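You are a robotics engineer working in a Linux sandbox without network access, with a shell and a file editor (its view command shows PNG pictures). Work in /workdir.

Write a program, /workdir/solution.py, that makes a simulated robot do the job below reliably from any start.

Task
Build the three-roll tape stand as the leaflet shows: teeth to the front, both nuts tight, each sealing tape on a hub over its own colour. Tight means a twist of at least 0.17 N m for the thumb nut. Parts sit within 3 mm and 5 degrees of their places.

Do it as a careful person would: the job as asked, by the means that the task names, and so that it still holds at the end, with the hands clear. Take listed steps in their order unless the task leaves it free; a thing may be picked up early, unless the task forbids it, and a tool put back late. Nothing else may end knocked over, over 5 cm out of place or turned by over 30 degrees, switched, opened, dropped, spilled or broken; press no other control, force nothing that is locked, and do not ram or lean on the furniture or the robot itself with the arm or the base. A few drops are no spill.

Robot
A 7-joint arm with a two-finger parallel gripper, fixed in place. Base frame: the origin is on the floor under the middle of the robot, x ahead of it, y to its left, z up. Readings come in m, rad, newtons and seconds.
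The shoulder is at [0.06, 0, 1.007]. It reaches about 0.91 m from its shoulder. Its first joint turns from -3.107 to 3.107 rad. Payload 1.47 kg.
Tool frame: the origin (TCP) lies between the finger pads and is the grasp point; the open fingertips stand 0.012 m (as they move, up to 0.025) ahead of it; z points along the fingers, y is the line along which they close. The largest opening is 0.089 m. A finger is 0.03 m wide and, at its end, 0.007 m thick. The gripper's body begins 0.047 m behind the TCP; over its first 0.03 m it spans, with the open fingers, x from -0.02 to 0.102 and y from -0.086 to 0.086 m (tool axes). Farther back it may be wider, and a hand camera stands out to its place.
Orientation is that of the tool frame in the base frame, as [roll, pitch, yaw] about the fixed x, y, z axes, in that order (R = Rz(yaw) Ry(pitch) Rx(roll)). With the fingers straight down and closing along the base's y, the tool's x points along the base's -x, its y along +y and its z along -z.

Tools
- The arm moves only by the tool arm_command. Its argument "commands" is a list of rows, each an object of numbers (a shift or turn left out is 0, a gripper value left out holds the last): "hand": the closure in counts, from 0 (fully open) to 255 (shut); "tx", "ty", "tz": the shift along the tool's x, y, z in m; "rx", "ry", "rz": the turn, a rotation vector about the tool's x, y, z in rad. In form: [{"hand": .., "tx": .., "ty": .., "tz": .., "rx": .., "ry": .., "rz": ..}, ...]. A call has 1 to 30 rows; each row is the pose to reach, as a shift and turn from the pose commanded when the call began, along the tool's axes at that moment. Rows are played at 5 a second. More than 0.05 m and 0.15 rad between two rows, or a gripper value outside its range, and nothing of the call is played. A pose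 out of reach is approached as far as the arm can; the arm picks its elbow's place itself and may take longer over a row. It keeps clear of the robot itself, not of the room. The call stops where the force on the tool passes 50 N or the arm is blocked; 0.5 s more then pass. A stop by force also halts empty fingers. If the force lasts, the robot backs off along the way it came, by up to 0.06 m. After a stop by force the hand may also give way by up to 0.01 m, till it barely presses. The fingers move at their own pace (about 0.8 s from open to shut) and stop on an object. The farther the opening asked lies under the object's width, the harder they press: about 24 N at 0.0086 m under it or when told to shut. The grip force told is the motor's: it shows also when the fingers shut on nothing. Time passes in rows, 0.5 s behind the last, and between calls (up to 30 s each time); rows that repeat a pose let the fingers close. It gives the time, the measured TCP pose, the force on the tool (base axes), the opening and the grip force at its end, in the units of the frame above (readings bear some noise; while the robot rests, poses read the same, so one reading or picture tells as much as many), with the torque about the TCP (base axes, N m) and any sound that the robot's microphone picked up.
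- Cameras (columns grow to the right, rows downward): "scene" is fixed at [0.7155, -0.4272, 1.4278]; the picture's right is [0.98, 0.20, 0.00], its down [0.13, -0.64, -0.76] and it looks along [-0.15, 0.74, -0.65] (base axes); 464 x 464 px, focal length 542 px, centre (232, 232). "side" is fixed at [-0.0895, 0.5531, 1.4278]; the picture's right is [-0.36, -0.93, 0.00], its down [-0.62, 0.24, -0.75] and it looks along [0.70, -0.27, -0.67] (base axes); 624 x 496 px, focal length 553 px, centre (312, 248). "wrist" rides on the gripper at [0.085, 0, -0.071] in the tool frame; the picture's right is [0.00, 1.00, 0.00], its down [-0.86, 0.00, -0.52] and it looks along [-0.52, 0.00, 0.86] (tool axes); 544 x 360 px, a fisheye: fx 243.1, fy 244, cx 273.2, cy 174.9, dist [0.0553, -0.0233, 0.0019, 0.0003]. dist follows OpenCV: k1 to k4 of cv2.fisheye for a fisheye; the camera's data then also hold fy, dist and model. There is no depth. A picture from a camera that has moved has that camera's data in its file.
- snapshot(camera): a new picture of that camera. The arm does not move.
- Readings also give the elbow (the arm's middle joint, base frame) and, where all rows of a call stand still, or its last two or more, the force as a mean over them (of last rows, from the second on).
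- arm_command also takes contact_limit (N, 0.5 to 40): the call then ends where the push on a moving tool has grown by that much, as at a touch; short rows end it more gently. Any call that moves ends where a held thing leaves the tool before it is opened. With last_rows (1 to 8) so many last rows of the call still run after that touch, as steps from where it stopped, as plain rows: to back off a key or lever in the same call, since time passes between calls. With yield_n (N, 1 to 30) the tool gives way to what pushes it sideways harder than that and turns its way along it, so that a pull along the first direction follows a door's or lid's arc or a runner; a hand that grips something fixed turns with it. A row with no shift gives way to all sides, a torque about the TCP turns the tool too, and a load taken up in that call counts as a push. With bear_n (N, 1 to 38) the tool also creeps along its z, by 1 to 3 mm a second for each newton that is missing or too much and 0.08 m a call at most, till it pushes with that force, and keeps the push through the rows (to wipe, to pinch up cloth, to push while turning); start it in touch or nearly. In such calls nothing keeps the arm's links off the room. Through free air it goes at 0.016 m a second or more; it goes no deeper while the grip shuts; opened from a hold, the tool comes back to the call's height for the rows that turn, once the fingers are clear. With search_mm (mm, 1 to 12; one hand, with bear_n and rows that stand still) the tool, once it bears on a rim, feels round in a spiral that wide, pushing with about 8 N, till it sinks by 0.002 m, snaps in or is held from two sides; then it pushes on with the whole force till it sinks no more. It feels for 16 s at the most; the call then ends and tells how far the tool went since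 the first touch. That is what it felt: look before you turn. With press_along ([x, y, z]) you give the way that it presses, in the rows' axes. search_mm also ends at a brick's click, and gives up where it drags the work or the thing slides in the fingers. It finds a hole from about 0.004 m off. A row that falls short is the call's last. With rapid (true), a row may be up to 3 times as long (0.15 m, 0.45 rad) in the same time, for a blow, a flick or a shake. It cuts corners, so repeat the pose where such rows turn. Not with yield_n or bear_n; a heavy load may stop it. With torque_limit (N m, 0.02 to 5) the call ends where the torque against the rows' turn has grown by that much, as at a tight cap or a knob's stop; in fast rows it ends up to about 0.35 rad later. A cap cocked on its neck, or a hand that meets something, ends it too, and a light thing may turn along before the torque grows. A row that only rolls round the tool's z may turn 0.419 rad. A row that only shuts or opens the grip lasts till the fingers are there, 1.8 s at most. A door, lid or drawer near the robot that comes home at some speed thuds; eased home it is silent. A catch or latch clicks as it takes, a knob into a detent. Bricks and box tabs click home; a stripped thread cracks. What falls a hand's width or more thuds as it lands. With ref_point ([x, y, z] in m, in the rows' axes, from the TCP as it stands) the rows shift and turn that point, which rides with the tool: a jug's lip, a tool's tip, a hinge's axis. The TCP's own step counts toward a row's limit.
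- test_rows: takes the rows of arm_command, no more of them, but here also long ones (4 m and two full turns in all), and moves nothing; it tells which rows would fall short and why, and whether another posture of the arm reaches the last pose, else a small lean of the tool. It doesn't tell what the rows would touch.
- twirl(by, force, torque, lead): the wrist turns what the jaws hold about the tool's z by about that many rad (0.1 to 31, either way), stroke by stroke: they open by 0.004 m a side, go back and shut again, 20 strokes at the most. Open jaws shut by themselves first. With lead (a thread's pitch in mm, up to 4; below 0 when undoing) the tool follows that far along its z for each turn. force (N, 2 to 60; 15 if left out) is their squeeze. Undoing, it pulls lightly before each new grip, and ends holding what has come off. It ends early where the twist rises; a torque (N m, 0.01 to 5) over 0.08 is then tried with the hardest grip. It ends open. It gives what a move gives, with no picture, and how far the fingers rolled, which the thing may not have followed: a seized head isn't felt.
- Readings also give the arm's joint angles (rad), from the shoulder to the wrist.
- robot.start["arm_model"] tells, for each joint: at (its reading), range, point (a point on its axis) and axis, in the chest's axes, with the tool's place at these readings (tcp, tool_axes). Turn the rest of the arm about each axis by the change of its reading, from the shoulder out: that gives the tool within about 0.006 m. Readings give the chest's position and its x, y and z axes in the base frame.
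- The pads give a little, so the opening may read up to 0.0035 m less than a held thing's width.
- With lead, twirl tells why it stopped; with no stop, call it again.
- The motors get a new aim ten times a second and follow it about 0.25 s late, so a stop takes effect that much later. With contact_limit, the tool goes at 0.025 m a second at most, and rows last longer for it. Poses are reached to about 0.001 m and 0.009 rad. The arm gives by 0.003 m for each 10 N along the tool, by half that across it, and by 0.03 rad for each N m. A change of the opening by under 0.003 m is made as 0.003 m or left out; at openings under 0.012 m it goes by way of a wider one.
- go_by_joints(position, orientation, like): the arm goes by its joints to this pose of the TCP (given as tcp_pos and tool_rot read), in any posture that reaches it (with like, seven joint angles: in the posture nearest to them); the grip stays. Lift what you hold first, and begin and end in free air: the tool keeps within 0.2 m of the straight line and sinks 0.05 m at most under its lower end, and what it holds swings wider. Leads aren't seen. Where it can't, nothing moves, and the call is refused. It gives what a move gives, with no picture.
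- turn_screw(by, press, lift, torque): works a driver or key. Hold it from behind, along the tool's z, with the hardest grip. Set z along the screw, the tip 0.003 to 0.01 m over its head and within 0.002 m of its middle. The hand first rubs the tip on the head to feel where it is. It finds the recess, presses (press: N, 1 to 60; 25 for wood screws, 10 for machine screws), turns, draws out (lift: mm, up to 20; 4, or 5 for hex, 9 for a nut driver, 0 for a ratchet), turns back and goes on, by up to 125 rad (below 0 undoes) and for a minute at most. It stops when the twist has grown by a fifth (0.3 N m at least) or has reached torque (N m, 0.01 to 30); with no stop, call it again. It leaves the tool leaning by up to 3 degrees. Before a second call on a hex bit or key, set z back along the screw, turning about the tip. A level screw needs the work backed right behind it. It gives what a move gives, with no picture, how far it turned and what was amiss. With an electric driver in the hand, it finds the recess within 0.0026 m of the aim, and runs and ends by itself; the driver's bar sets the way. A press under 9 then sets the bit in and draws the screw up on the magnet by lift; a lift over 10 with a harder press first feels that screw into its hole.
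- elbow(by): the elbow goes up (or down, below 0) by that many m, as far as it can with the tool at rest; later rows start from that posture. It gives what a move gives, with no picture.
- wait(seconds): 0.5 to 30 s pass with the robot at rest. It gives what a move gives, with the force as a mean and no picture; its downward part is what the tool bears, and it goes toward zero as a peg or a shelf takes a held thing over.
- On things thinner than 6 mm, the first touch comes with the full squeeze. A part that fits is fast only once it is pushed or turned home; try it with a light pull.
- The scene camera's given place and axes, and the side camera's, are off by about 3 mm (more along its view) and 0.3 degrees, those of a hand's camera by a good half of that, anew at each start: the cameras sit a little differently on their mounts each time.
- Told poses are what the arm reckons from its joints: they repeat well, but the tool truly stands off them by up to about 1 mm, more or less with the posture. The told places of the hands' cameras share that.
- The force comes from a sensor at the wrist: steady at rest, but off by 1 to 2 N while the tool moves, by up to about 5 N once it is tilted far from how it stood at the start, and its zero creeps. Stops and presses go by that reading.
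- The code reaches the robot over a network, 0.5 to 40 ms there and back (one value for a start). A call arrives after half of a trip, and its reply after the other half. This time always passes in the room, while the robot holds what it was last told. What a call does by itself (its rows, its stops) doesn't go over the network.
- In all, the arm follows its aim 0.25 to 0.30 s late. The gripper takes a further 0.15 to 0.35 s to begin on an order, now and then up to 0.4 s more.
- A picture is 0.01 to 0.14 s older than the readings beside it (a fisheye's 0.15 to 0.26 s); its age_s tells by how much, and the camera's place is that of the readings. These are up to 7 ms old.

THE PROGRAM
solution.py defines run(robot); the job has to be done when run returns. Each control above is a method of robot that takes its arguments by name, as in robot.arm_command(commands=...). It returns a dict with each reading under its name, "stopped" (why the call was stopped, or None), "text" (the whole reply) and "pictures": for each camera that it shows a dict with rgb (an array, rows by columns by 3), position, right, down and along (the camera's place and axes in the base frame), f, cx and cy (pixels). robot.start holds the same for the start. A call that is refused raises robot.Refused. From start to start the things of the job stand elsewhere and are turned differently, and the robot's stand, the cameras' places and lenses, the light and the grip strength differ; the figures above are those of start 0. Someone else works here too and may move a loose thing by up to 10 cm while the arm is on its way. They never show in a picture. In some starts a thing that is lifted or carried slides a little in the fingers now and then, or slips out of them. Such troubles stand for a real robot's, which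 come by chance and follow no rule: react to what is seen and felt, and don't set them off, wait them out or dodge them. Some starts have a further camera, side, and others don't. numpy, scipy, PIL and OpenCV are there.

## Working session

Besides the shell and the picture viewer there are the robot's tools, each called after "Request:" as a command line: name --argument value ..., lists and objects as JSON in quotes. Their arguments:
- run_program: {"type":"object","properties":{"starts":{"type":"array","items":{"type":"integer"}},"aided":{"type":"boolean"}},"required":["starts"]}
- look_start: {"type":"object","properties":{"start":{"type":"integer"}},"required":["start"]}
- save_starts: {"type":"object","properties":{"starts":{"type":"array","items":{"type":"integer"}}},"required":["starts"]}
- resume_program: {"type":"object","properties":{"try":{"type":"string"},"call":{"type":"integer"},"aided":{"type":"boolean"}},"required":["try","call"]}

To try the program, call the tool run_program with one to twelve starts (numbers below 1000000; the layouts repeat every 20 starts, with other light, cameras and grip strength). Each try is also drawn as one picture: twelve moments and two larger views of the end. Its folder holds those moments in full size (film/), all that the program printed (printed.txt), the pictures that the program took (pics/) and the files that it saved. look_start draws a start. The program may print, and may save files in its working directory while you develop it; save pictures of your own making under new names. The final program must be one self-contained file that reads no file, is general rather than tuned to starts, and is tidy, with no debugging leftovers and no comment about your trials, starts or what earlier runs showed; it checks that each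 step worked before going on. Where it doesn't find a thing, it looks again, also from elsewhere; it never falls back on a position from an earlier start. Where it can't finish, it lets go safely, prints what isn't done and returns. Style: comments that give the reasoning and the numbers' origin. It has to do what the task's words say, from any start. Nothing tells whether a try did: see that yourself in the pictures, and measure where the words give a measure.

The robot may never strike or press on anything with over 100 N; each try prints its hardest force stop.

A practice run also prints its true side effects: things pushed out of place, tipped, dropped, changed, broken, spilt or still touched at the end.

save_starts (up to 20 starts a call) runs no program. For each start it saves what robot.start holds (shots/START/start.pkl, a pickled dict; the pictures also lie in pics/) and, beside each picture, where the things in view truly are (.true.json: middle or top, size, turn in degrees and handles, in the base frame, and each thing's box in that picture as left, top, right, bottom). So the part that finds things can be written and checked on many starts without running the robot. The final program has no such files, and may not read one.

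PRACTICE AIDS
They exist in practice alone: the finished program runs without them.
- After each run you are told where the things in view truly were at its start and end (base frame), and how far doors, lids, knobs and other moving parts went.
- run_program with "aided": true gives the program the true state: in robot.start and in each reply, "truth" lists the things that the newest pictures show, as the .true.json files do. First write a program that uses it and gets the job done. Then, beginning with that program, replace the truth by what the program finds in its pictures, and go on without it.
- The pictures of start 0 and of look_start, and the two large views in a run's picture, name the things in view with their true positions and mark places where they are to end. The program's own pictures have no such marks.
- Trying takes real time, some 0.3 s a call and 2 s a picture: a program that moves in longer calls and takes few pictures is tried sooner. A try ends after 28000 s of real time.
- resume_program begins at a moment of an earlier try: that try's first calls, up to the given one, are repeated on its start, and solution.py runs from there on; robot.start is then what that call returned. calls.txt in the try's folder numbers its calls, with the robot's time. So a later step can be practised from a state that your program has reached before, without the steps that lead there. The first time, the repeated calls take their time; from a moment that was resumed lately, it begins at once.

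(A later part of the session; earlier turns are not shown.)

```bash
cd /workdir && cat src/a_head.py src/b_shapes.py
```

```text
"""Builds the three-roll tape stand: plates, guide rod, tear bar, nuts, rolls on hubs.

The program keeps a model of where every part is and always does the leaflet's first missing
step. A part that was moved, slipped or did not go home is searched for and taken up again
from wherever it lies. Parts are found with the wrist camera by matching edge models, since
sunlight can bleach their colours.

Lengths are in mm throughout; only class Arm speaks metres. A pose is a 4 x 4 matrix, in the
robot's base frame unless it is said to be in a part's.
"""
import copy
import functools
import itertools
from collections import namedtuple

import cv2
import numpy as np
from scipy.spatial import ConvexHull
from scipy.spatial.transform import Rotation

X, Y, Z = np.eye(3)
DEG = np.pi / 180
SAME = np.eye(4)


class Trouble(Exception):
    """A step did not work out."""


# ---------------------------------------------------------------- poses

def shift(x=0.0, y=0.0, z=0.0):
    pose = np.eye(4)
    pose[:3, 3] = x, y, z
    return pose


def turn(axis, angle):
    pose = np.eye(4)
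    pose[:3, :3] = cv2.Rodrigues(np.asarray(axis, float) * angle)[0]
    return pose


def yaws(step, span=360):
    return [turn(Z, angle * DEG) for angle in np.arange(0, span, step)]


def frame(origin, axes):
    pose = shift(*origin)
    pose[:3, :3] = Rotation.from_matrix(np.transpose(axes)).as_matrix()
    return pose


def nudge(step):
    """The pose for a shift and a rotation vector, six numbers in all."""
    return shift(*step[:3]) @ turn(step[3:], 1.0)


def gap(a, b):
    """Shift and rotation vector from pose a to pose b, along a's axes."""
    rel = inv(a) @ b
    return np.r_[rel[:3, 3], Rotation.from_matrix(rel[:3, :3]).as_rotvec()]


def inv(pose):
    return np.linalg.inv(pose)


def place(pose, points):
    return np.asarray(points, float) @ pose[:3, :3].T + pose[:3, 3]


def spot(pose):
    """The pose's place, with the base frame's axes."""
    return shift(*pose[:3, 3])


def heading(pose):
    return np.arctan2(pose[1, 0], pose[0, 0])


def apart(a, b):
    """Level distance between two poses."""
    return np.linalg.norm(a[:2, 3] - b[:2, 3])


def unit(v):
    return v / (np.linalg.norm(v, axis=-1, keepdims=True) + 1e-12)


DOWN = turn(X, np.pi)  # fingers straight down, the camera's side toward +x
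ABOUT = turn(Z, np.pi)
TIPPED, ROLLED = turn(Y, np.pi / 2), turn(X, np.pi / 2)


# ---------------------------------------------------------------- models of the parts

class Shape:
    """A part as sampled edges, to match in pictures, and convex solids, which hide and collide."""

    def __init__(self, name, step=4.0, round_=False, flips=(), lookalikes=(), lies=(SAME,)):
        self.name, self.step = name, step
        self.round = round_            # alike all round its z axis
        self.flips = [SAME, *flips]    # further turns that leave it as it is
        self.lookalikes = [SAME, *lookalikes]  # turns that change only its details
        self.lies = lies               # the ways it can lie on a level top, the usual one first
        self.points, self.tangents, self.corners = np.zeros((3, 0, 3))
        self.barrels, self.solids = [], []

    def line(self, a, b):
        a, b = np.array(a, float), np.array(b, float)
        n = max(1, round(np.linalg.norm(b - a) / self.step))
        self.points = np.vstack([self.points, a + np.outer((np.arange(n) + 0.5) / n, b - a)])
        self.tangents = np.vstack([self.tangents, np.tile(unit(b - a), (n, 1))])

    def path(self, corners):
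        for a, b in zip(corners, corners[1:]):
            self.line(a, b)

    def rectangle(self, x, y, z, wide, deep):
        self.path([(x + i * wide / 2, y + j * deep / 2, z)
                   for i, j in ((1, 1), (1, -1), (-1, -1), (-1, 1), (1, 1))])

    @staticmethod
    def spokes(axis, n):
        u = unit(np.cross(axis, np.eye(3)[abs(axis).argmin()]))
        angles = np.arange(n) * 2 * np.pi / n
        return np.outer(np.cos(angles), u) + np.outer(np.sin(angles), np.cross(axis, u))

    def ring(self, centre, radius):
        spokes = self.spokes(Z, max(10, round(2 * np.pi * radius / self.step)))
        self.points = np.vstack([self.points, centre + radius * spokes])
        self.tangents = np.vstack([self.tangents, np.cross(Z, spokes)])

    def solid(self, corners):
        self.corners = np.vstack([self.corners, corners])
        self.solids.append(np.unique(ConvexHull(corners).equations.round(6), axis=0))

    def block(self, xs, ys, zs):
        self.solid(list(itertools.product(xs, ys, zs)))

    def board(self, x, y, top, wide, deep):
        """A block that stands on the desk, with its upper edges."""
        self.rectangle(x, y, top, wide, deep)
        self.block((x - wide / 2, x + wide / 2), (y - deep / 2, y + deep / 2), (0, top))

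    def barrel(self, a, b, radius, outlined=True):
        a, b = np.array(a, float), np.array(b, float)
        rim = radius * self.spokes(unit(b - a), 16)
        self.solid(np.vstack([a + rim, b + rim]))
        if outlined:
            self.barrels.append((a, b, radius, max(1, round(np.linalg.norm(b - a) / self.step))))

    def add(self, other, pose=SAME):
        self.points = np.vstack([self.points, place(pose, other.points)])
        self.tangents = np.vstack([self.tangents, other.tangents @ pose[:3, :3].T])
        self.corners = np.vstack([self.corners, place(pose, other.corners)])
        self.solids += [planes @ inv(pose) for planes in other.solids]
        self.barrels += [(place(pose, a), place(pose, b), *rest) for a, b, *rest in other.barrels]
        return self

    def radius(self):
        return np.linalg.norm(self.corners, axis=1).max()

    def symmetries(self):
        return [spin @ flip for flip in self.flips for spin in (yaws(15) if self.round else [SAME])]

    def span(self, pose):
        """The heights of its lowest and highest points."""
        heights = place(pose, self.corners)[:, 2]
        return heights.min(), heights.max()

    def offset(self, a, b):
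        """The shift from pose a to pose b, and the angle between them as far as it makes a difference."""
        turns = [(inv(a) @ b @ flip)[:3, :3] for flip in self.flips]
        cosine = max(turned[2, 2] if self.round else (turned.trace() - 1) / 2 for turned in turns)
        return b[:3, 3] - a[:3, 3], np.arccos(np.clip(cosine, -1, 1))

    def hides(self, eye, points):
        """Which points a solid hides from the eye. Solids shrink by 0.3 mm to spare their own edges."""
        hidden = np.zeros(len(points), bool)
        for planes in self.solids:
            room = -(planes[:, :3] @ eye + planes[:, 3] + 0.3)
            rate = (points - eye) @ planes[:, :3].T
            cross = room / np.where(rate == 0, 1e-9, rate)
            enter = np.where(rate < 0, cross, 0).max(1).clip(0)
            hidden |= enter < np.where(rate >= 0, cross, 1).min(1).clip(max=1)
        return hidden

    def clearance(self, points):
        """About how far the nearest of the points stays outside the solids."""
        return min((points @ planes[:, :3].T + planes[:, 3]).max(1).min() for planes in self.solids)

    def outline(self, eye):
        """Points and tangents of the edges and barrel contours that the eye sees."""
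        points, tangents = [self.points], [self.tangents]
        for a, b, radius, n in self.barrels:
            along = unit(b - a)
            out = eye - a - along * ((eye - a) @ along)
            lean = radius / max(np.linalg.norm(out), radius)
            for side in (-1, 1) if lean < 1 else ():
                rim = lean * unit(out) + side * np.sqrt(1 - lean ** 2) * np.cross(along, unit(out))
                points.append(a + radius * rim + np.outer((np.arange(n) + 0.5) / n, b - a))
                tangents.append(np.tile(along, (n, 1)))
        points, tangents = np.vstack(points), np.vstack(tangents)
        seen = ~self.hides(eye, points)
        return points[seen], tangents[seen]


def separation(shape, pose, other, other_pose):
    """About how far two things are apart; below zero where they overlap."""
    rel = inv(pose) @ other_pose
    coarse = np.linalg.norm(rel[:3, 3]) - shape.radius - other.radius
    if coarse > 40:
        return coarse
    return min(shape.clearance(place(rel, np.vstack([other.points, other.corners]))),
               other.clearance(place(inv(rel), np.vstack([shape.points, shape.corners]))))


# Sizes were measured on the kit. The base's axes: x to the right, y to the back, z up from the desk.
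DESK = 730.0  # a first guess for the search; the look at the base measures it
BASE_TOP, SLOT_FLOOR, POST_TOP, STUD_TOP = 24.0, 14.0, 58.0, 79.0
SLOTS = (-63.0, -21.0, 21.0, 63.0)
BAYS = (-42.0, 0.0, 42.0)
STUD_X, STUD_Y = 88.0, -50.0
ROD_Y, ROD_Z = -22.0, SLOT_FLOOR + 38.0      # the rod's axis in the plates' front notches
AXLE_Y, AXLE_Z = 24.0, SLOT_FLOOR + 45.5     # a hub's axis in their rear notches


def base_shape():
    s = Shape("base", 5.0, lookalikes=[ABOUT])
    s.board(0, 0, BASE_TOP, 208, 144)
    for x in SLOTS:
        s.rectangle(x, 0, BASE_TOP, 13, 121.3)
    s.step = 3.0
    for x in BAYS:
        s.rectangle(x, AXLE_Y, BASE_TOP, 24, 30)  # the colour patches
    for x in (-STUD_X, STUD_X):
        s.barrel((x, STUD_Y, BASE_TOP), (x, STUD_Y, POST_TOP), 8)
        s.ring((x, STUD_Y, POST_TOP), 8)
        s.barrel((x, STUD_Y, POST_TOP), (x, STUD_Y, STUD_TOP), 3, outlined=False)
    return s


def plate_shape():
    """Origin in the middle of the lower edge, axes as the base's once the plate stands in it."""
    s = Shape("cheek plate", 3.0, lookalikes=[ABOUT], lies=[SAME, TIPPED, inv(TIPPED), ROLLED, inv(ROLLED), DOWN])
    front = [(-60, 44), (-29, 44), (-26.4, 40), (-26.4, 34)]
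    middle = [(-17.6, 34), (-17.6, 41), (0, 56), (18, 56), (20.5, 52), (20.5, 42.5)]
    rear = [(27.5, 42.5), (27.5, 52), (30, 56), (48, 56), (60, 40)]
    profile = [(-60, 0)] + front + middle + rear + [(60, 0)]
    for x in (-6, 6):
        s.path([(x, y, z) for y, z in profile + profile[:1]])
    for y, z in profile:
        s.line((-6, y, z), (6, y, z))
    for piece in (front, middle, rear, [(-60, 34), (60, 34)], [(20, 42.5), (28, 42.5)]):
        s.solid([(x, y, h) for x in (-6, 6) for y, z in piece for h in (0, z)])
    return s


def rod_shape():
    """Origin in the middle, z along it. The 8 mm shaft mirrors the room and looks a little thinner."""
    s = Shape("guide rod", 2.0, round_=True, flips=[DOWN], lies=[TIPPED])
    for side in (-1, 1):
        s.barrel(side * 71 * Z, side * 85 * Z, 7)
        s.ring(side * 71 * Z, 7)
        s.ring(side * 85 * Z, 7)
    s.step = 6.0
    for z in range(-71, 70, 24):  # in pieces, so that collision tests meet corners all along it
        s.barrel(z * Z, min(z + 24, 71) * Z, 3.8)
    return s


def bar_shape():
    """Origin in the middle of the underside, x along it, the toothed blade along the -y edge."""
    s = Shape("tear bar", 4.0, lookalikes=[ABOUT],
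              lies=[SAME, ROLLED, inv(ROLLED), turn(X, -163 * DEG), TIPPED, inv(TIPPED)])
    s.line((-100, 10, 8), (100, 10, 8))
    s.barrel((-72, -9.1, 14.3), (72, -9.1, 14.3), 1.2)  # the teeth shine as a ridge
    s.rectangle(0, 0, 0, 200, 20)
    s.step = 2.0
    for side in (-1, 1):
        s.path([(side * 73, -10, 8), (side * 100, -10, 8), (side * 100, 10, 8)])
        for z in (0.4, 7.9):
            s.ring((side * STUD_X, 0, z), 3.2)
    s.block((-100, 100), (-10, 10), (0.2, 8))
    s.block((-72, 72), (-10, -8.5), (0.2, 13.5))
    return s


def nut_shape():
    """Origin in the middle. The knurled wheel stands on a narrow boss."""
    s = Shape("thumb nut", 2.0, round_=True, lookalikes=[shift(z=4) @ DOWN], lies=[SAME, TIPPED, DOWN])
    s.barrel(-3 * Z, 7 * Z, 11.5)
    s.barrel(-7 * Z, -3 * Z, 6, outlined=False)
    for z, radius in ((7, 11.5), (7, 3), (-3, 11.5), (-7, 3)):
        s.ring(z * Z, radius)
    return s


def hub_shape():
    """Origin in the middle of the barrel, z toward the flange. Loose, it lies on two of its rims."""
    s = Shape("roll hub", 2.0, round_=True, lies=[turn(Y, tilt * DEG) for tilt in (0, 82, 42, 153, 180)])
    s.ring(13.5 * Z, 15.5)
    s.barrel(12 * Z, 13.5 * Z, 15.5, outlined=False)
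    s.barrel(-12 * Z, 12 * Z, 12)
    s.ring(-12 * Z, 12)
    s.barrel(-20 * Z, 20 * Z, 3, outlined=False)
    return s


def tape_shape(name="sealing tape", cored=True):
    """Origin in the middle."""
    s = Shape(name, 3.0, round_=True, flips=cored * [DOWN], lies=[SAME, TIPPED])
    s.barrel(-12 * Z, 12 * Z, 29)
    for side in (-1, 1):
        s.ring(side * 12 * Z, 29)
        if cored or side < 0:
            s.ring(side * 12 * Z, 12.8)
    return s


def rack_shape():
    s = Shape("plate rack")
    s.board(0, 0, 14, 144, 140)
    for x in (-54, -18, 18, 54):
        s.rectangle(x, 0, 14, 14, 122)
    return s


def cradle_shape():
    s = Shape("rest of rod and bar")
    s.board(0, 0, 4, 220, 100)
    for x in (-54, 54):
        s.board(x, 0, 16, 7, 100)
        s.block((x - 3.5, x + 3.5), (18, 38), (16, 21))
    return s


def holder_shape():
    s = Shape("roll holder")
    s.board(0, 0, 14, 140, 256)
    for x in (8.5, 48.5):
        s.board(x, 0, 25, 6, 246)
    for y in (-90, 0, 90):
        s.ring((-46, y, 14), 3.7)
    return s


def leaflet_shape():
    """An A3 board that leans back; origin under the middle of its lower edge, y to the back."""
    s = Shape("leaflet", 8.0)
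    face = Shape("face", 8.0)
    face.rectangle(0, 148.5, 0, 420, 297)
    face.rectangle(152, 62, 0, 92, 61)  # the dark picture "from above"
    for a, b in (((-200, 137), (200, 137)), *(((x, 8), (x, 265)) for x in (-100, 0, 100))):
        face.line((*a, 0), (*b, 0))
    s.add(face, shift(z=5.5) @ turn(X, 60 * DEG))
    s.solid([(x, y, z) for x in (-210, 210) for y, z in ((0, 0), (0, 5.5), (148.5, 262.5), (160, 0))])
    return s


BASE, PLATE, ROD, BAR = base_shape(), plate_shape(), rod_shape(), bar_shape()
NUT, HUB, TAPE = nut_shape(), hub_shape(), tape_shape()
ROLL = tape_shape("tape on its hub", cored=False).add(HUB)
RACK, CRADLE, HOLDER, LEAFLET = rack_shape(), cradle_shape(), holder_shape(), leaflet_shape()
STANDING = (BASE, RACK, CRADLE, HOLDER, LEAFLET)  # these are never tipped over
RAIL_PLACES = [shift(28.5, y, 37) for y in (-90, 0, 90)]

# The kit's holders, and where each has room for which part.
STATIONS = (
    (RACK, [(PLATE, shift(x, 0, 6)) for x in (-54, -18, 18, 54)]),
    (CRADLE, [(ROD, shift(0, 28, 20) @ TIPPED), (BAR, shift(0, -22, 16))]),
    (HOLDER, [(TAPE, pose) for pose in RAIL_PLACES] + [(HUB, shift(-46, y, 26)) for y in (-90, 0, 90)]),
)


# ---------------------------------------------------------------- models of the hand

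def tip_reach(width):
    """How far the fingertips stand ahead of the TCP: they swing on links 55 mm long (12 to 25 mm)."""
    return np.sqrt(55 ** 2 - (width / 2 - 9) ** 2) - 29.4


def pads_shape(width):
    """The edges of the two finger pads that face the wrist camera, in the tool frame."""
    s = Shape("pads", 1.5)
    tip, half = tip_reach(width) - 2.2, 14.6
    for side in (-1, 1):
        inner = side * (width / 2 + 0.1)
        s.line((-half, inner, tip - 32), (-half, inner, tip - 3))
        s.line((-half + 3, inner, tip), (half - 3, inner, tip))
    return s


@functools.lru_cache(maxsize=None)
def fingers_shape(width, opening, margin=0.0):
    """What pads, brackets and links sweep between two openings, and a margin round the pads."""
    s = Shape("fingers")
    tip, inner, outer = tip_reach(width), width / 2, opening / 2
    for side in (-1, 1):
        s.block((-15 - margin, 15 + margin), (side * (inner - margin / 2), side * (outer + 7 + margin)),
                (tip - 42, tip + margin / 3))
        s.block((-12, 12), (side * inner, side * (outer + 15)), (tip - 50, tip - 13))
        links = ((inner, tip - 38), (outer + 19, tip - 38), (outer + 45, tip - 62), (0, -70), (70, -70))
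        s.solid([(x, side * y, z) for x in (-18, 18) for y, z in links])
    return s


def body_shape():
    """The gripper's body with its camera, and the wrist behind them."""
    s = Shape("body", 6.0)
    s.block((-20, 102), (-45, 45), (-77, -47))
    s.rectangle(41, 0, -47, 122, 90)
    s.barrel(-77 * Z, -250 * Z, 42, outlined=False)
    return s


BODY = body_shape()


@functools.lru_cache(maxsize=None)
def hand_shape(width, opening):
    return Shape("hand").add(fingers_shape(width, opening)).add(BODY)
```

```bash
cd /workdir && cat src/c_vision.py src/d_arm.py
```

```text
# ---------------------------------------------------------------- seeing

class View:
    """A wrist picture. `mount` corrects the camera's told pose and is shared by all views."""

    def __init__(self, picture, tool, width, mount):
        self.rgb = picture["rgb"]
        self.smooth = cv2.GaussianBlur(self.rgb.astype(np.float32), (0, 0), 0.7)
        self.tool, self.width, self.mount = tool, width, mount
        self.fingers = fingers_shape(round(width), round(width), 1.5)
        self.heeded = np.ones(self.rgb.shape[:2], np.float32)
        self.told = frame(1000 * np.array(picture["position"]), [picture[k] for k in ("right", "down", "along")])
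        self.focal = np.array([picture["f"], picture["fy"]])
        self.centre = np.array([picture["cx"], picture["cy"]]) - 0.5  # OpenCV counts from a pixel's middle
        self.dist = np.r_[np.asarray(picture["dist"])[::-1], 1.0]

    @property
    def camera(self):
        return self.told @ self.mount

    def project(self, points, camera=None):
        """Pixels of points, by OpenCV's fisheye model."""
        local = place(inv(self.camera if camera is None else camera), points)
        radius = np.hypot(local[..., 0], local[..., 1]) + 1e-9
        angle = np.arctan2(radius, local[..., 2]).clip(max=1.5)
        scale = angle * np.polyval(self.dist, angle ** 2) / radius
        return self.centre + self.focal * local[..., :2] * scale[..., None]

    def in_frame(self, pixels):
        """Inside the lens's circle and above the gripper's body, which fills the last 45 rows."""
        rows = pixels[..., 1]
        return ((np.linalg.norm(pixels - self.centre, axis=-1) < 1.05 * self.focal[0])
                & (rows > 4) & (rows < len(self.rgb) - 48))

    def sees(self, points, others=()):
        """Which points are in the frame and hidden neither by the fingers nor by other parts."""
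        seen = self.in_frame(self.project(points))
        for shape, pose in [(self.fingers, self.tool), *others]:
            back = inv(pose)
            seen[seen] = ~shape.hides(place(back, self.camera[:3, 3]), place(back, points[seen]))
        return seen

    def outline(self, shape, pose, others=()):
        """Points and tangents, in the shape's own frame, of its edges that show here."""
        points, tangents = shape.outline(place(inv(pose), self.camera[:3, 3]))
        if shape.name == "pads":
            return points, tangents
        seen = self.sees(place(pose, points), others)
        columns, rows = self.project(place(pose, points[seen])).round().astype(int).T
        seen[seen] = self.heeded[rows, columns] > 0
        return points[seen], tangents[seen]

    def without(self, others):
        """This view, but heedless of the edges that the other things account for."""
        view = copy.copy(self)
        view.heeded = self.heeded.copy()
        for shape, pose in others:
            points, tangents = self.outline(shape, pose, [other for other in others if other[1] is not pose])
            ends = self.project(place(pose, np.stack([points - 2.5 * tangents, points + 2.5 * tangents], 1)))
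            cv2.polylines(view.heeded, list(ends.round().astype(np.int32)), False, 0, 2)
        return view

    def sample(self, pixels, picture=None):
        pixels = pixels.astype(np.float32)
        return cv2.remap(self.smooth if picture is None else picture, pixels[..., 0], pixels[..., 1], cv2.INTER_CUBIC)

    def match(self, shape, pose, reach, others=()):
        """Looks across each visible model edge, `reach` pixels each way, for an edge in the picture.

        Returns the model points, the normals and pixels of what was found, and weights from 0 to 1.
        """
        points, tangents = self.outline(shape, pose, others)
        if not len(points):
            return points, np.zeros((0, 2)), np.zeros((0, 2)), np.zeros(0)
        pixels = self.project(place(pose, points))
        along = unit(self.project(place(pose, points + 0.1 * tangents)) - pixels)
        normals = along[:, ::-1] * (1, -1)
        offsets = np.arange(-reach - 1, reach + 1.01, 0.25)
        across = pixels[:, None] + normals[:, None] * offsets[:, None]
        strips = [self.sample(across + k * along[:, None]) for k in (-1.2, 0, 1.2)]
        profile = np.mean(strips, 0)
        level = profile.mean(2)[:, 2:-2] + 25
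        slope = np.linalg.norm(profile[:, 4:] - profile[:, :-4], axis=2)
        # An edge that merely crosses the model's changes the picture along it as well.
        drift = np.linalg.norm(strips[2] - strips[0], axis=2)[:, 2:-2] / 2.4
        contrast = (slope - drift).clip(0) / level * self.sample(across, self.heeded)[:, 2:-2].clip(0, 1)
        weight = (contrast ** 2 / (contrast ** 2 + 0.045 ** 2))[:, 1:-1]
        peak = (slope[:, 1:-1] >= slope[:, 2:]) & (slope[:, 1:-1] >= slope[:, :-2])
        offsets = offsets[3:-3]
        merit = peak * weight * (0.6 + contrast[:, 1:-1].clip(max=0.4)) * np.exp(-(offsets / reach) ** 2)
        i, best = np.arange(len(points)), merit.argmax(1)
        a, b, c = slope[i, best], slope[i, best + 1], slope[i, best + 2]
        found = offsets[best] + 0.125 * ((a - c) / np.minimum(a - 2 * b + c, -1e-6)).clip(-1, 1)
        return points, normals, pixels + normals * found[:, None], (peak * weight)[i, best]

    def misses(self, pose, matches, camera=None):
        """How many pixels the matched model points lie beside their edges."""
        points, normals, found, _ = matches
        return ((self.project(place(pose, points), camera) - found) * normals).sum(1)

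    def edge_map(self, centre, half, cell):
        """Edge directions (complex, by doubled angles) on a level square, and the weight of each cell."""
        ticks = np.arange(-half, half + 1) * cell
        xs, ys = np.meshgrid(ticks, ticks)
        points = centre + np.dstack([xs, ys, 0 * xs])
        pixels = self.project(points)
        tone = np.log(self.sample(pixels).clip(0) + 25)
        dx, dy = (cv2.Sobel(tone, cv2.CV_32F, *order, scale=0.125) for order in ((1, 0), (0, 1)))
        sight = points - self.camera[:3, 3]
        footprint = np.linalg.norm(sight, axis=2) / self.focal[0]
        faint = 0.06 * np.minimum(cell / footprint, 1.5)
        edges = -((dx + 1j * dy) ** 2).sum(2) / ((dx * dx + dy * dy).sum(2) + faint ** 2)
        coarse = points[::3, ::3]
        seen = self.sees(coarse.reshape(-1, 3)).reshape(coarse.shape[:2]).astype(np.uint8)
        seen = cv2.resize(cv2.erode(seen, np.ones((2, 2))), xs.shape, interpolation=cv2.INTER_NEAREST)
        # Near and steep views show a level edge best.
        return edges * self.sample(pixels, self.heeded), seen * (unit(sight)[..., 2] / footprint) ** 2

    def tint(self, points):
        """The summed colour, less its grey, at those of the points that show. Glare adds nothing to it."""
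        points = points[self.sees(points)]
        if not len(points):
            return np.zeros(3)
        colours = self.sample(self.project(points)[None])[0]
        return (colours - colours.mean(1, keepdims=True)).sum(0)


@functools.lru_cache(maxsize=None)
def leans(shape):
    """The ways a shape can lean on something, so far apart that some corner's height differs by 9 mm.

    Half of the spins are enough, since the other half are lookalikes.
    """
    kept, profiles = [], np.full((1, len(shape.corners)), np.inf)
    for tilt, spin in itertools.product(range(0, 181 // len(shape.flips), 2), [0] if shape.round else range(0, 180, 2)):
        lean = turn(Y, tilt * DEG) @ turn(Z, spin * DEG)
        heights = (shape.corners - shape.corners.mean(0)) @ lean[2, :3]
        if np.ptp(heights) < 100 and abs(profiles - heights).max(1).min() > min(9, shape.radius / 4):
            kept.append(lean)
            profiles = np.vstack([profiles, heights])
    return kept


def search(views, shape, lies, centre, radius, rise, count, cell, spins=None):
    """The likeliest poses of a shape that lies in one of the given ways, its foot up to `rise` over `centre`.

    The views' edges are pooled in level layers, two cells apart. For each lie and spin, the roughly
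    level edges that show from above are then summed over all places at once.
    """
    size = int(shape.radius / cell) + 2
    half, storeys = int(radius / cell) + size, int(rise / (2 * cell)) + 1
    side = 2 * half + 1
    templates = []
    for lie in lies:
        lie = shift(z=-shape.span(lie)[0]) @ lie
        outline, directions = shape.outline(place(inv(lie), 1e5 * Z))
        upright = shape.round and abs(lie[2, 2]) > 0.999
        for spin in spins or ([SAME] if upright else yaws(min(2.2 * cell / shape.radius / DEG, 20))):
            rest = spin @ lie
            points, tangents = place(rest, outline), directions @ rest[:3, :3].T
            x, y, z = np.round(points / (cell, cell, 2 * cell)).astype(int).T
            bins = np.round(np.arctan2(tangents[:, 1], tangents[:, 0]) * 8 / np.pi).astype(int) % 8
            entries = np.unique((((z * side + y + size) * side + x + size) * 8 + bins)[abs(tangents[:, 2]) < 0.7])
            templates.append((rest, np.column_stack([entries % 8, entries // 8])))
    used = {layer for _, entries in templates for layer in entries[:, 1] // side ** 2}
    responses = np.zeros((8, max(used) + storeys + 1, side, side), np.int16)
    for layer in {layer + storey for layer in used for storey in range(storeys)}:
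        maps = [view.edge_map(centre + 2 * cell * layer * Z, half, cell) for view in views]
        edges = sum(edges * weight for edges, weight in maps) / (sum(weight for _, weight in maps) + 1e-9)
        for k in range(8):
            responses[k, layer] = 30 * cv2.GaussianBlur((edges * np.exp(-0.25j * np.pi * k)).real, (0, 0), 0.6)
    responses = responses.reshape(8, -1)
    found = []
    for rest, entries in templates:
        score = np.zeros(storeys * side * side, np.int16)
        for k, offset in entries.tolist():
            score += responses[k, offset:offset + len(score)]
        score = score.reshape(storeys, side, side)[:, :-2 * size, :-2 * size]
        best = score.max(0)
        peaks = np.argwhere(best == cv2.dilate(best, np.ones((7, 7))))
        for y, x in peaks[np.argsort(-best[tuple(peaks.T)])[:count // len(templates) + 2]]:
            step = cell * np.array([x + size - half, y + size - half, 2 * score[:, y, x].argmax()])
            found.append((best[y, x] / np.sqrt(len(entries)), shift(*centre + step) @ rest))
    poses = []
    for _, pose in sorted(found, key=lambda entry: -entry[0]):
        offsets = (shape.offset(pose, other) for other in poses)
        if not any(np.linalg.norm(step) < 10 and angle < 20 * DEG for step, angle in offsets):
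            poses.append(pose)
        if len(poses) == count:
            break
    return poses


def adjust(misses, weights, amounts, reach):
    """One robust Gauss-Newton step; the amounts are in units of their own uncertainty.

    Returns the new amounts and the support: the share of the visible edges that the pictures bear out.
    """
    now, ones = misses(amounts), np.eye(len(amounts))
    slopes = np.column_stack([(misses(amounts + 1e-3 * e) - now) / 1e-3 for e in ones])
    step = np.zeros(len(amounts))
    for _ in range(6):
        # Cauchy weights; neighbouring samples err alike, so each counts as good to a pixel only.
        trust = weights / (1 + ((now + slopes @ step) / (0.3 * reach)) ** 2)
        step = -np.linalg.solve(slopes.T @ (slopes * trust[:, None]) + ones, slopes.T @ (now * trust) + amounts)
    return amounts + step, np.mean(weights * np.exp(-((now + slopes @ step) / 0.9) ** 2))


def refine(views, shape, pose, spread, others=(), reaches=(4, 2.5, 1.5, 1.5), axes=None):
    """Fits a pose to the edges in the views, and returns it with its support.

    `spread` says how far the given pose may be off (mm and rad, 0 for not at all) along and about
    the axes of the pose `axes`; these are the base frame's, at the part's origin, if left out.
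    """
    axes = spot(pose) if axes is None else axes
    spread = np.asarray(spread, float)
    free = np.eye(6)[spread > 0] * spread
    amounts, support = np.zeros(len(free)), 0.0

    def moved(by):
        return axes @ nudge(by @ free) @ inv(axes) @ pose

    def misses(by):
        return np.concatenate([view.misses(moved(by), match) for view, match in zip(views, matches)])

    for reach in reaches:
        matches = [view.match(shape, moved(amounts), reach, others) for view in views]
        weights = np.concatenate([match[3] for match in matches])
        if len(weights) < 15:
            return pose, 0.0
        amounts, support = adjust(misses, weights, amounts, reach)
    return moved(amounts), support * len(weights) / (len(weights) + 8 * len(views))  # a few edges prove little


def calibrate(views, base):
    """Finds how the camera truly sits on the gripper from views of the base and of the finger pads.

    Sets the views' shared mount, and returns the base's pose and its support.
    """
    mount = views[0].mount
    seen = [refine([view], BASE, base, (5, 5, 3, 0.01, 0.01, 0.03), reaches=(7, 5, 3, 2, 1.5))[0] for view in views]
    on_base = [view.match(BASE, pose, 1.5) for view, pose in zip(views, seen)]
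    # How far off may be: the mount, the base (the desk is level), and in each view the told
    # pose of the tool and the fingers, which have play along their closing line.
    spread = np.array([(2, 2, 2, 0.004, 0.004, 0.004), (10, 10, 10, 0, 0, 0.05)]
                      + [(0.3, 0.3, 0.3, 0.0005, 0.0005, 0.0005), (0, 0.6, 0, 0, 0, 0)] * len(views))
    amounts = np.zeros(np.count_nonzero(spread))

    def unpack(by):
        steps = spread.copy()
        steps[spread > 0] *= by
        return [nudge(step) for step in steps]

    def misses(by):
        seat, moved, *errors = unpack(by)
        return np.concatenate(
            [view.misses(base @ moved, match, view.tool @ error @ inv(view.tool) @ view.told @ seat)
             for view, match, error in zip(views, on_base, errors[::2])]
            + [view.misses(view.tool @ play, match, view.told @ seat)
               for view, match, play in zip(views, on_pads, errors[1::2])])

    for reach in (8, 5, 3, 2, 1.5, 1.5):
        on_pads = [view.match(pads_shape(view.width), view.tool @ play, reach)
                   for view, play in zip(views, unpack(amounts)[3::2])]
        weights = np.concatenate([match[3] for match in on_base + on_pads])
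        amounts, support = adjust(misses, weights, amounts, reach)
        mount[:] = unpack(amounts)[0]
    return base @ unpack(amounts)[1], support

# ---------------------------------------------------------------- the arm

class Arm:
    """The robot's controls in mm, and a model of its joints to choose postures by."""

    def __init__(self, robot):
        self.robot = robot
        model = robot.start["arm_model"]
        chest = frame(1000 * np.array(robot.start["chest position"]), robot.start["chest axes"])
        self.at, self.limits = np.array(model["at"]), np.array(model["range"])
        self.pivots = place(chest, 1000 * np.array(model["point"]))
        self.axes = unit(np.array(model["axis"])) @ chest[:3, :3].T
        self.modelled = chest @ frame(1000 * np.array(model["tcp"]), model["tool_axes"])
        self.shoulder = self.pivots[0]
        self.mount = np.eye(4)
        self.read(robot.start)

    def read(self, reply):
        self.pose = shift(*1000 * np.array(reply["tcp_pos"]))
        self.pose[:3, :3] = Rotation.from_euler("xyz", reply["tool_rot"]).as_matrix()
        self.aim = self.pose
        self.width = 1000 * reply["width"]
        self.force, self.torque = np.array(reply["ft_force"]), np.array(reply["wrist_torque"])
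        self.joints = np.array(reply["joint angles"])
        self.stopped = reply["stopped"]
        return reply

    def reckon(self, joints):
        """The tool's pose at these joint angles, and how each joint shifts and turns it."""
        pose, axes, pivots = np.eye(4), [], []
        for angle, pivot, axis in zip(joints - self.at, self.pivots, self.axes):
            axes.append(pose[:3, :3] @ axis)
            pivots.append(place(pose, pivot))
            pose = pose @ shift(*pivot) @ turn(axis, angle) @ shift(*-pivot)
        pose = pose @ self.modelled
        return pose, np.hstack([np.cross(axes, pose[:3, 3] - pivots), axes]).T

    def solve(self, goal, joints):
        """Joint angles near the given ones that reach the goal; the third, the elbow's swivel, stays."""
        scale = np.repeat((1 / 300, 1), 3)  # a turn counts as its sweep at a forearm's length
        for _ in range(25):
            pose, slopes = self.reckon(joints)
            miss = (gap(pose, goal).reshape(2, 3) @ pose[:3, :3].T).ravel() * scale
            if np.linalg.norm(miss) < 2e-3:
                return (joints + np.pi) % (2 * np.pi) - np.pi
            slopes = slopes * scale[:, None] * (1, 1, 0, 1, 1, 1, 1)
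            step = slopes.T @ np.linalg.solve(slopes @ slopes.T + 1e-3 * np.eye(6), miss)
            joints = joints + step / max(1, abs(step).max() / 0.6)
        return None

    def strain(self, joints):
        """Grows near the joints' ends, as the elbow leaves its place on top, and as the wrist straightens."""
        if joints is None:
            return np.inf
        room = np.minimum(joints - self.limits[:, 0], self.limits[:, 1] - joints)
        if room.min() < 0.1:
            return np.inf
        return (12 * ((0.7 - room).clip(0) ** 2).sum() + joints[2] ** 2 + 0.1 * joints[4] ** 2
                + 6 * max(0.5 - abs(joints[5]), 0) ** 2)

    def posture(self, goal, then=(), near=False, bound=np.inf):
        """The easiest joint angles at the goal, from which the poses `then` follow; and their strain.

        With `near`, the way from the present angles counts as well. A strain over `bound` is of no interest.
        """
        azimuth = self.azimuth(goal)
        # The fingers and the wrist, 250 mm behind them, have to keep off the robot's own column.
        if min(self.reach(pose @ shift(z=-back)) for pose in (goal, *then) for back in (0, 250)) < 190:
            return None, np.inf
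        twists = (0, -1.5, 1.5) if goal[2, 2] > -0.8 else (0,)
        seeds = [np.array([azimuth - swivel / 2, 0.2, swivel, 1.3, twist, 1.0, azimuth - heading(goal)])
                 for swivel in (0, -0.5, 0.5, -1.0, 1.0) for twist in twists]
        best, least = None, bound
        for seed in seeds + near * [self.joints]:
            if seed[2] ** 2 > least:
                continue
            chain = [self.solve(goal, seed)]
            for pose in then:
                if chain[-1] is not None:
                    joints = self.solve(pose, chain[-1])
                    chain.append(joints if joints is None or abs(joints - chain[-1]).max() < 1.5 else None)
            strain = max(map(self.strain, chain))
            if near and strain < least:
                strain += 0.05 * ((chain[0] - self.joints) ** 2).sum()
            if strain < least:
                best, least = chain[0], strain
        return best, np.inf if best is None else least

    def azimuth(self, pose):
        return np.arctan2(*(pose[:3, 3] - self.shoulder)[1::-1])

    def reach(self, pose):
        return np.linalg.norm((pose[:3, 3] - self.shoulder)[:2])

    def travel(self, goal, then=()):
        """Goes by the joints through free air, in stages that keep within 20 mm of the straight line."""
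        end, _ = self.posture(goal, then, near=True)
        if end is None:
            raise Trouble("a pose is out of reach")
        start, origin = self.joints, self.pose[:3, 3]
        stray = np.linalg.norm(self.reckon((start + end) / 2)[0][:3, 3] - (origin + goal[:3, 3]) / 2)
        stages = int(np.sqrt(stray / 20)) + 1
        for share in np.arange(1, stages + 1) / stages:
            like = start + share * (end - start)
            stage = goal.copy() if share == 1 else self.reckon(like)[0]
            stage[:3, 3] = origin + share * (goal[:3, 3] - origin)
            try:
                self.read(self.robot.go_by_joints(
                    position=(stage[:3, 3] / 1000).tolist(), like=like.tolist(),
                    orientation=Rotation.from_matrix(stage[:3, :3]).as_euler("xyz").tolist()))
            except self.robot.Refused:
                self.move(stage)
            if self.stopped:
                raise Trouble(f"the arm was stopped on its way: {self.stopped}")

    def play(self, poses, opening=None, **options):
        """Plays one row for each pose."""
        rows = []
        for pose in poses:
            step = gap(self.aim, pose) / np.repeat((1000, 1), 3)
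            rows.append(dict(zip(("tx", "ty", "tz", "rx", "ry", "rz"), step.round(4).tolist())))
            if opening is not None:
                rows[-1]["hand"] = round(np.clip(255 * (1 - opening / 89.5), 0, 255))
        reply = self.read(self.robot.arm_command(commands=rows, **options))
        # Rows count from the pose commanded, which the motors only meet to 1 mm and 0.009 rad.
        off = gap(poses[-1], self.pose)
        if not self.stopped and np.linalg.norm(off[:3]) < 1.5 and np.linalg.norm(off[3:]) < 0.012:
            self.aim = poses[-1]
        return reply

    def line(self, goal, pace):
        step = gap(self.aim, goal)
        n = int(max(np.linalg.norm(step[:3]) / pace, np.linalg.norm(step[3:]) / 0.1)) + 1
        return [self.aim @ nudge(step * k / n) for k in range(1, n + 1)]

    def move(self, goal, pace=25.0, opening=None):
        """Goes straight to the goal through free air, `pace` mm a row."""
        poses = self.line(goal, pace) + [goal]
        for first in range(0, len(poses), 30):
            self.play(poses[first:first + 30], opening)
            if self.stopped:
                raise Trouble(f"the arm was stopped: {self.stopped}")
        if np.linalg.norm(gap(goal, self.pose)[:3]) > 6:
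            raise Trouble("the arm fell short")

    def feel(self, goal, limit=4.0):
        """Goes slowly toward the goal till something pushes back. Returns the mm that were left.

        The force reads 1 to 2 N off while the tool moves, so only a touch that recurs counts.
        """
        left, zero, way = np.inf, self.force, unit(goal[:3, 3] - self.pose[:3, 3])
        for _ in range(5):
            self.play((self.line(goal, 3.0) + [goal])[:30], contact_limit=limit)
            before, left = left, np.linalg.norm(goal[:3, 3] - self.pose[:3, 3])
            if left < 1.5 or before - left < 1.5 or (zero - self.force) @ way > limit:
                break
        return left

    def jaws(self, opening):
        self.play([self.aim], opening)

    def rest(self):
        """Waits half a second for fresh readings."""
        aim = self.aim
        self.read(self.robot.wait(seconds=0.5))
        self.aim = aim

    def look(self):
        self.rest()  # a picture is up to 0.26 s old
        return View(self.robot.snapshot(camera="wrist")["pictures"]["wrist"], self.pose, self.width, self.mount)
```

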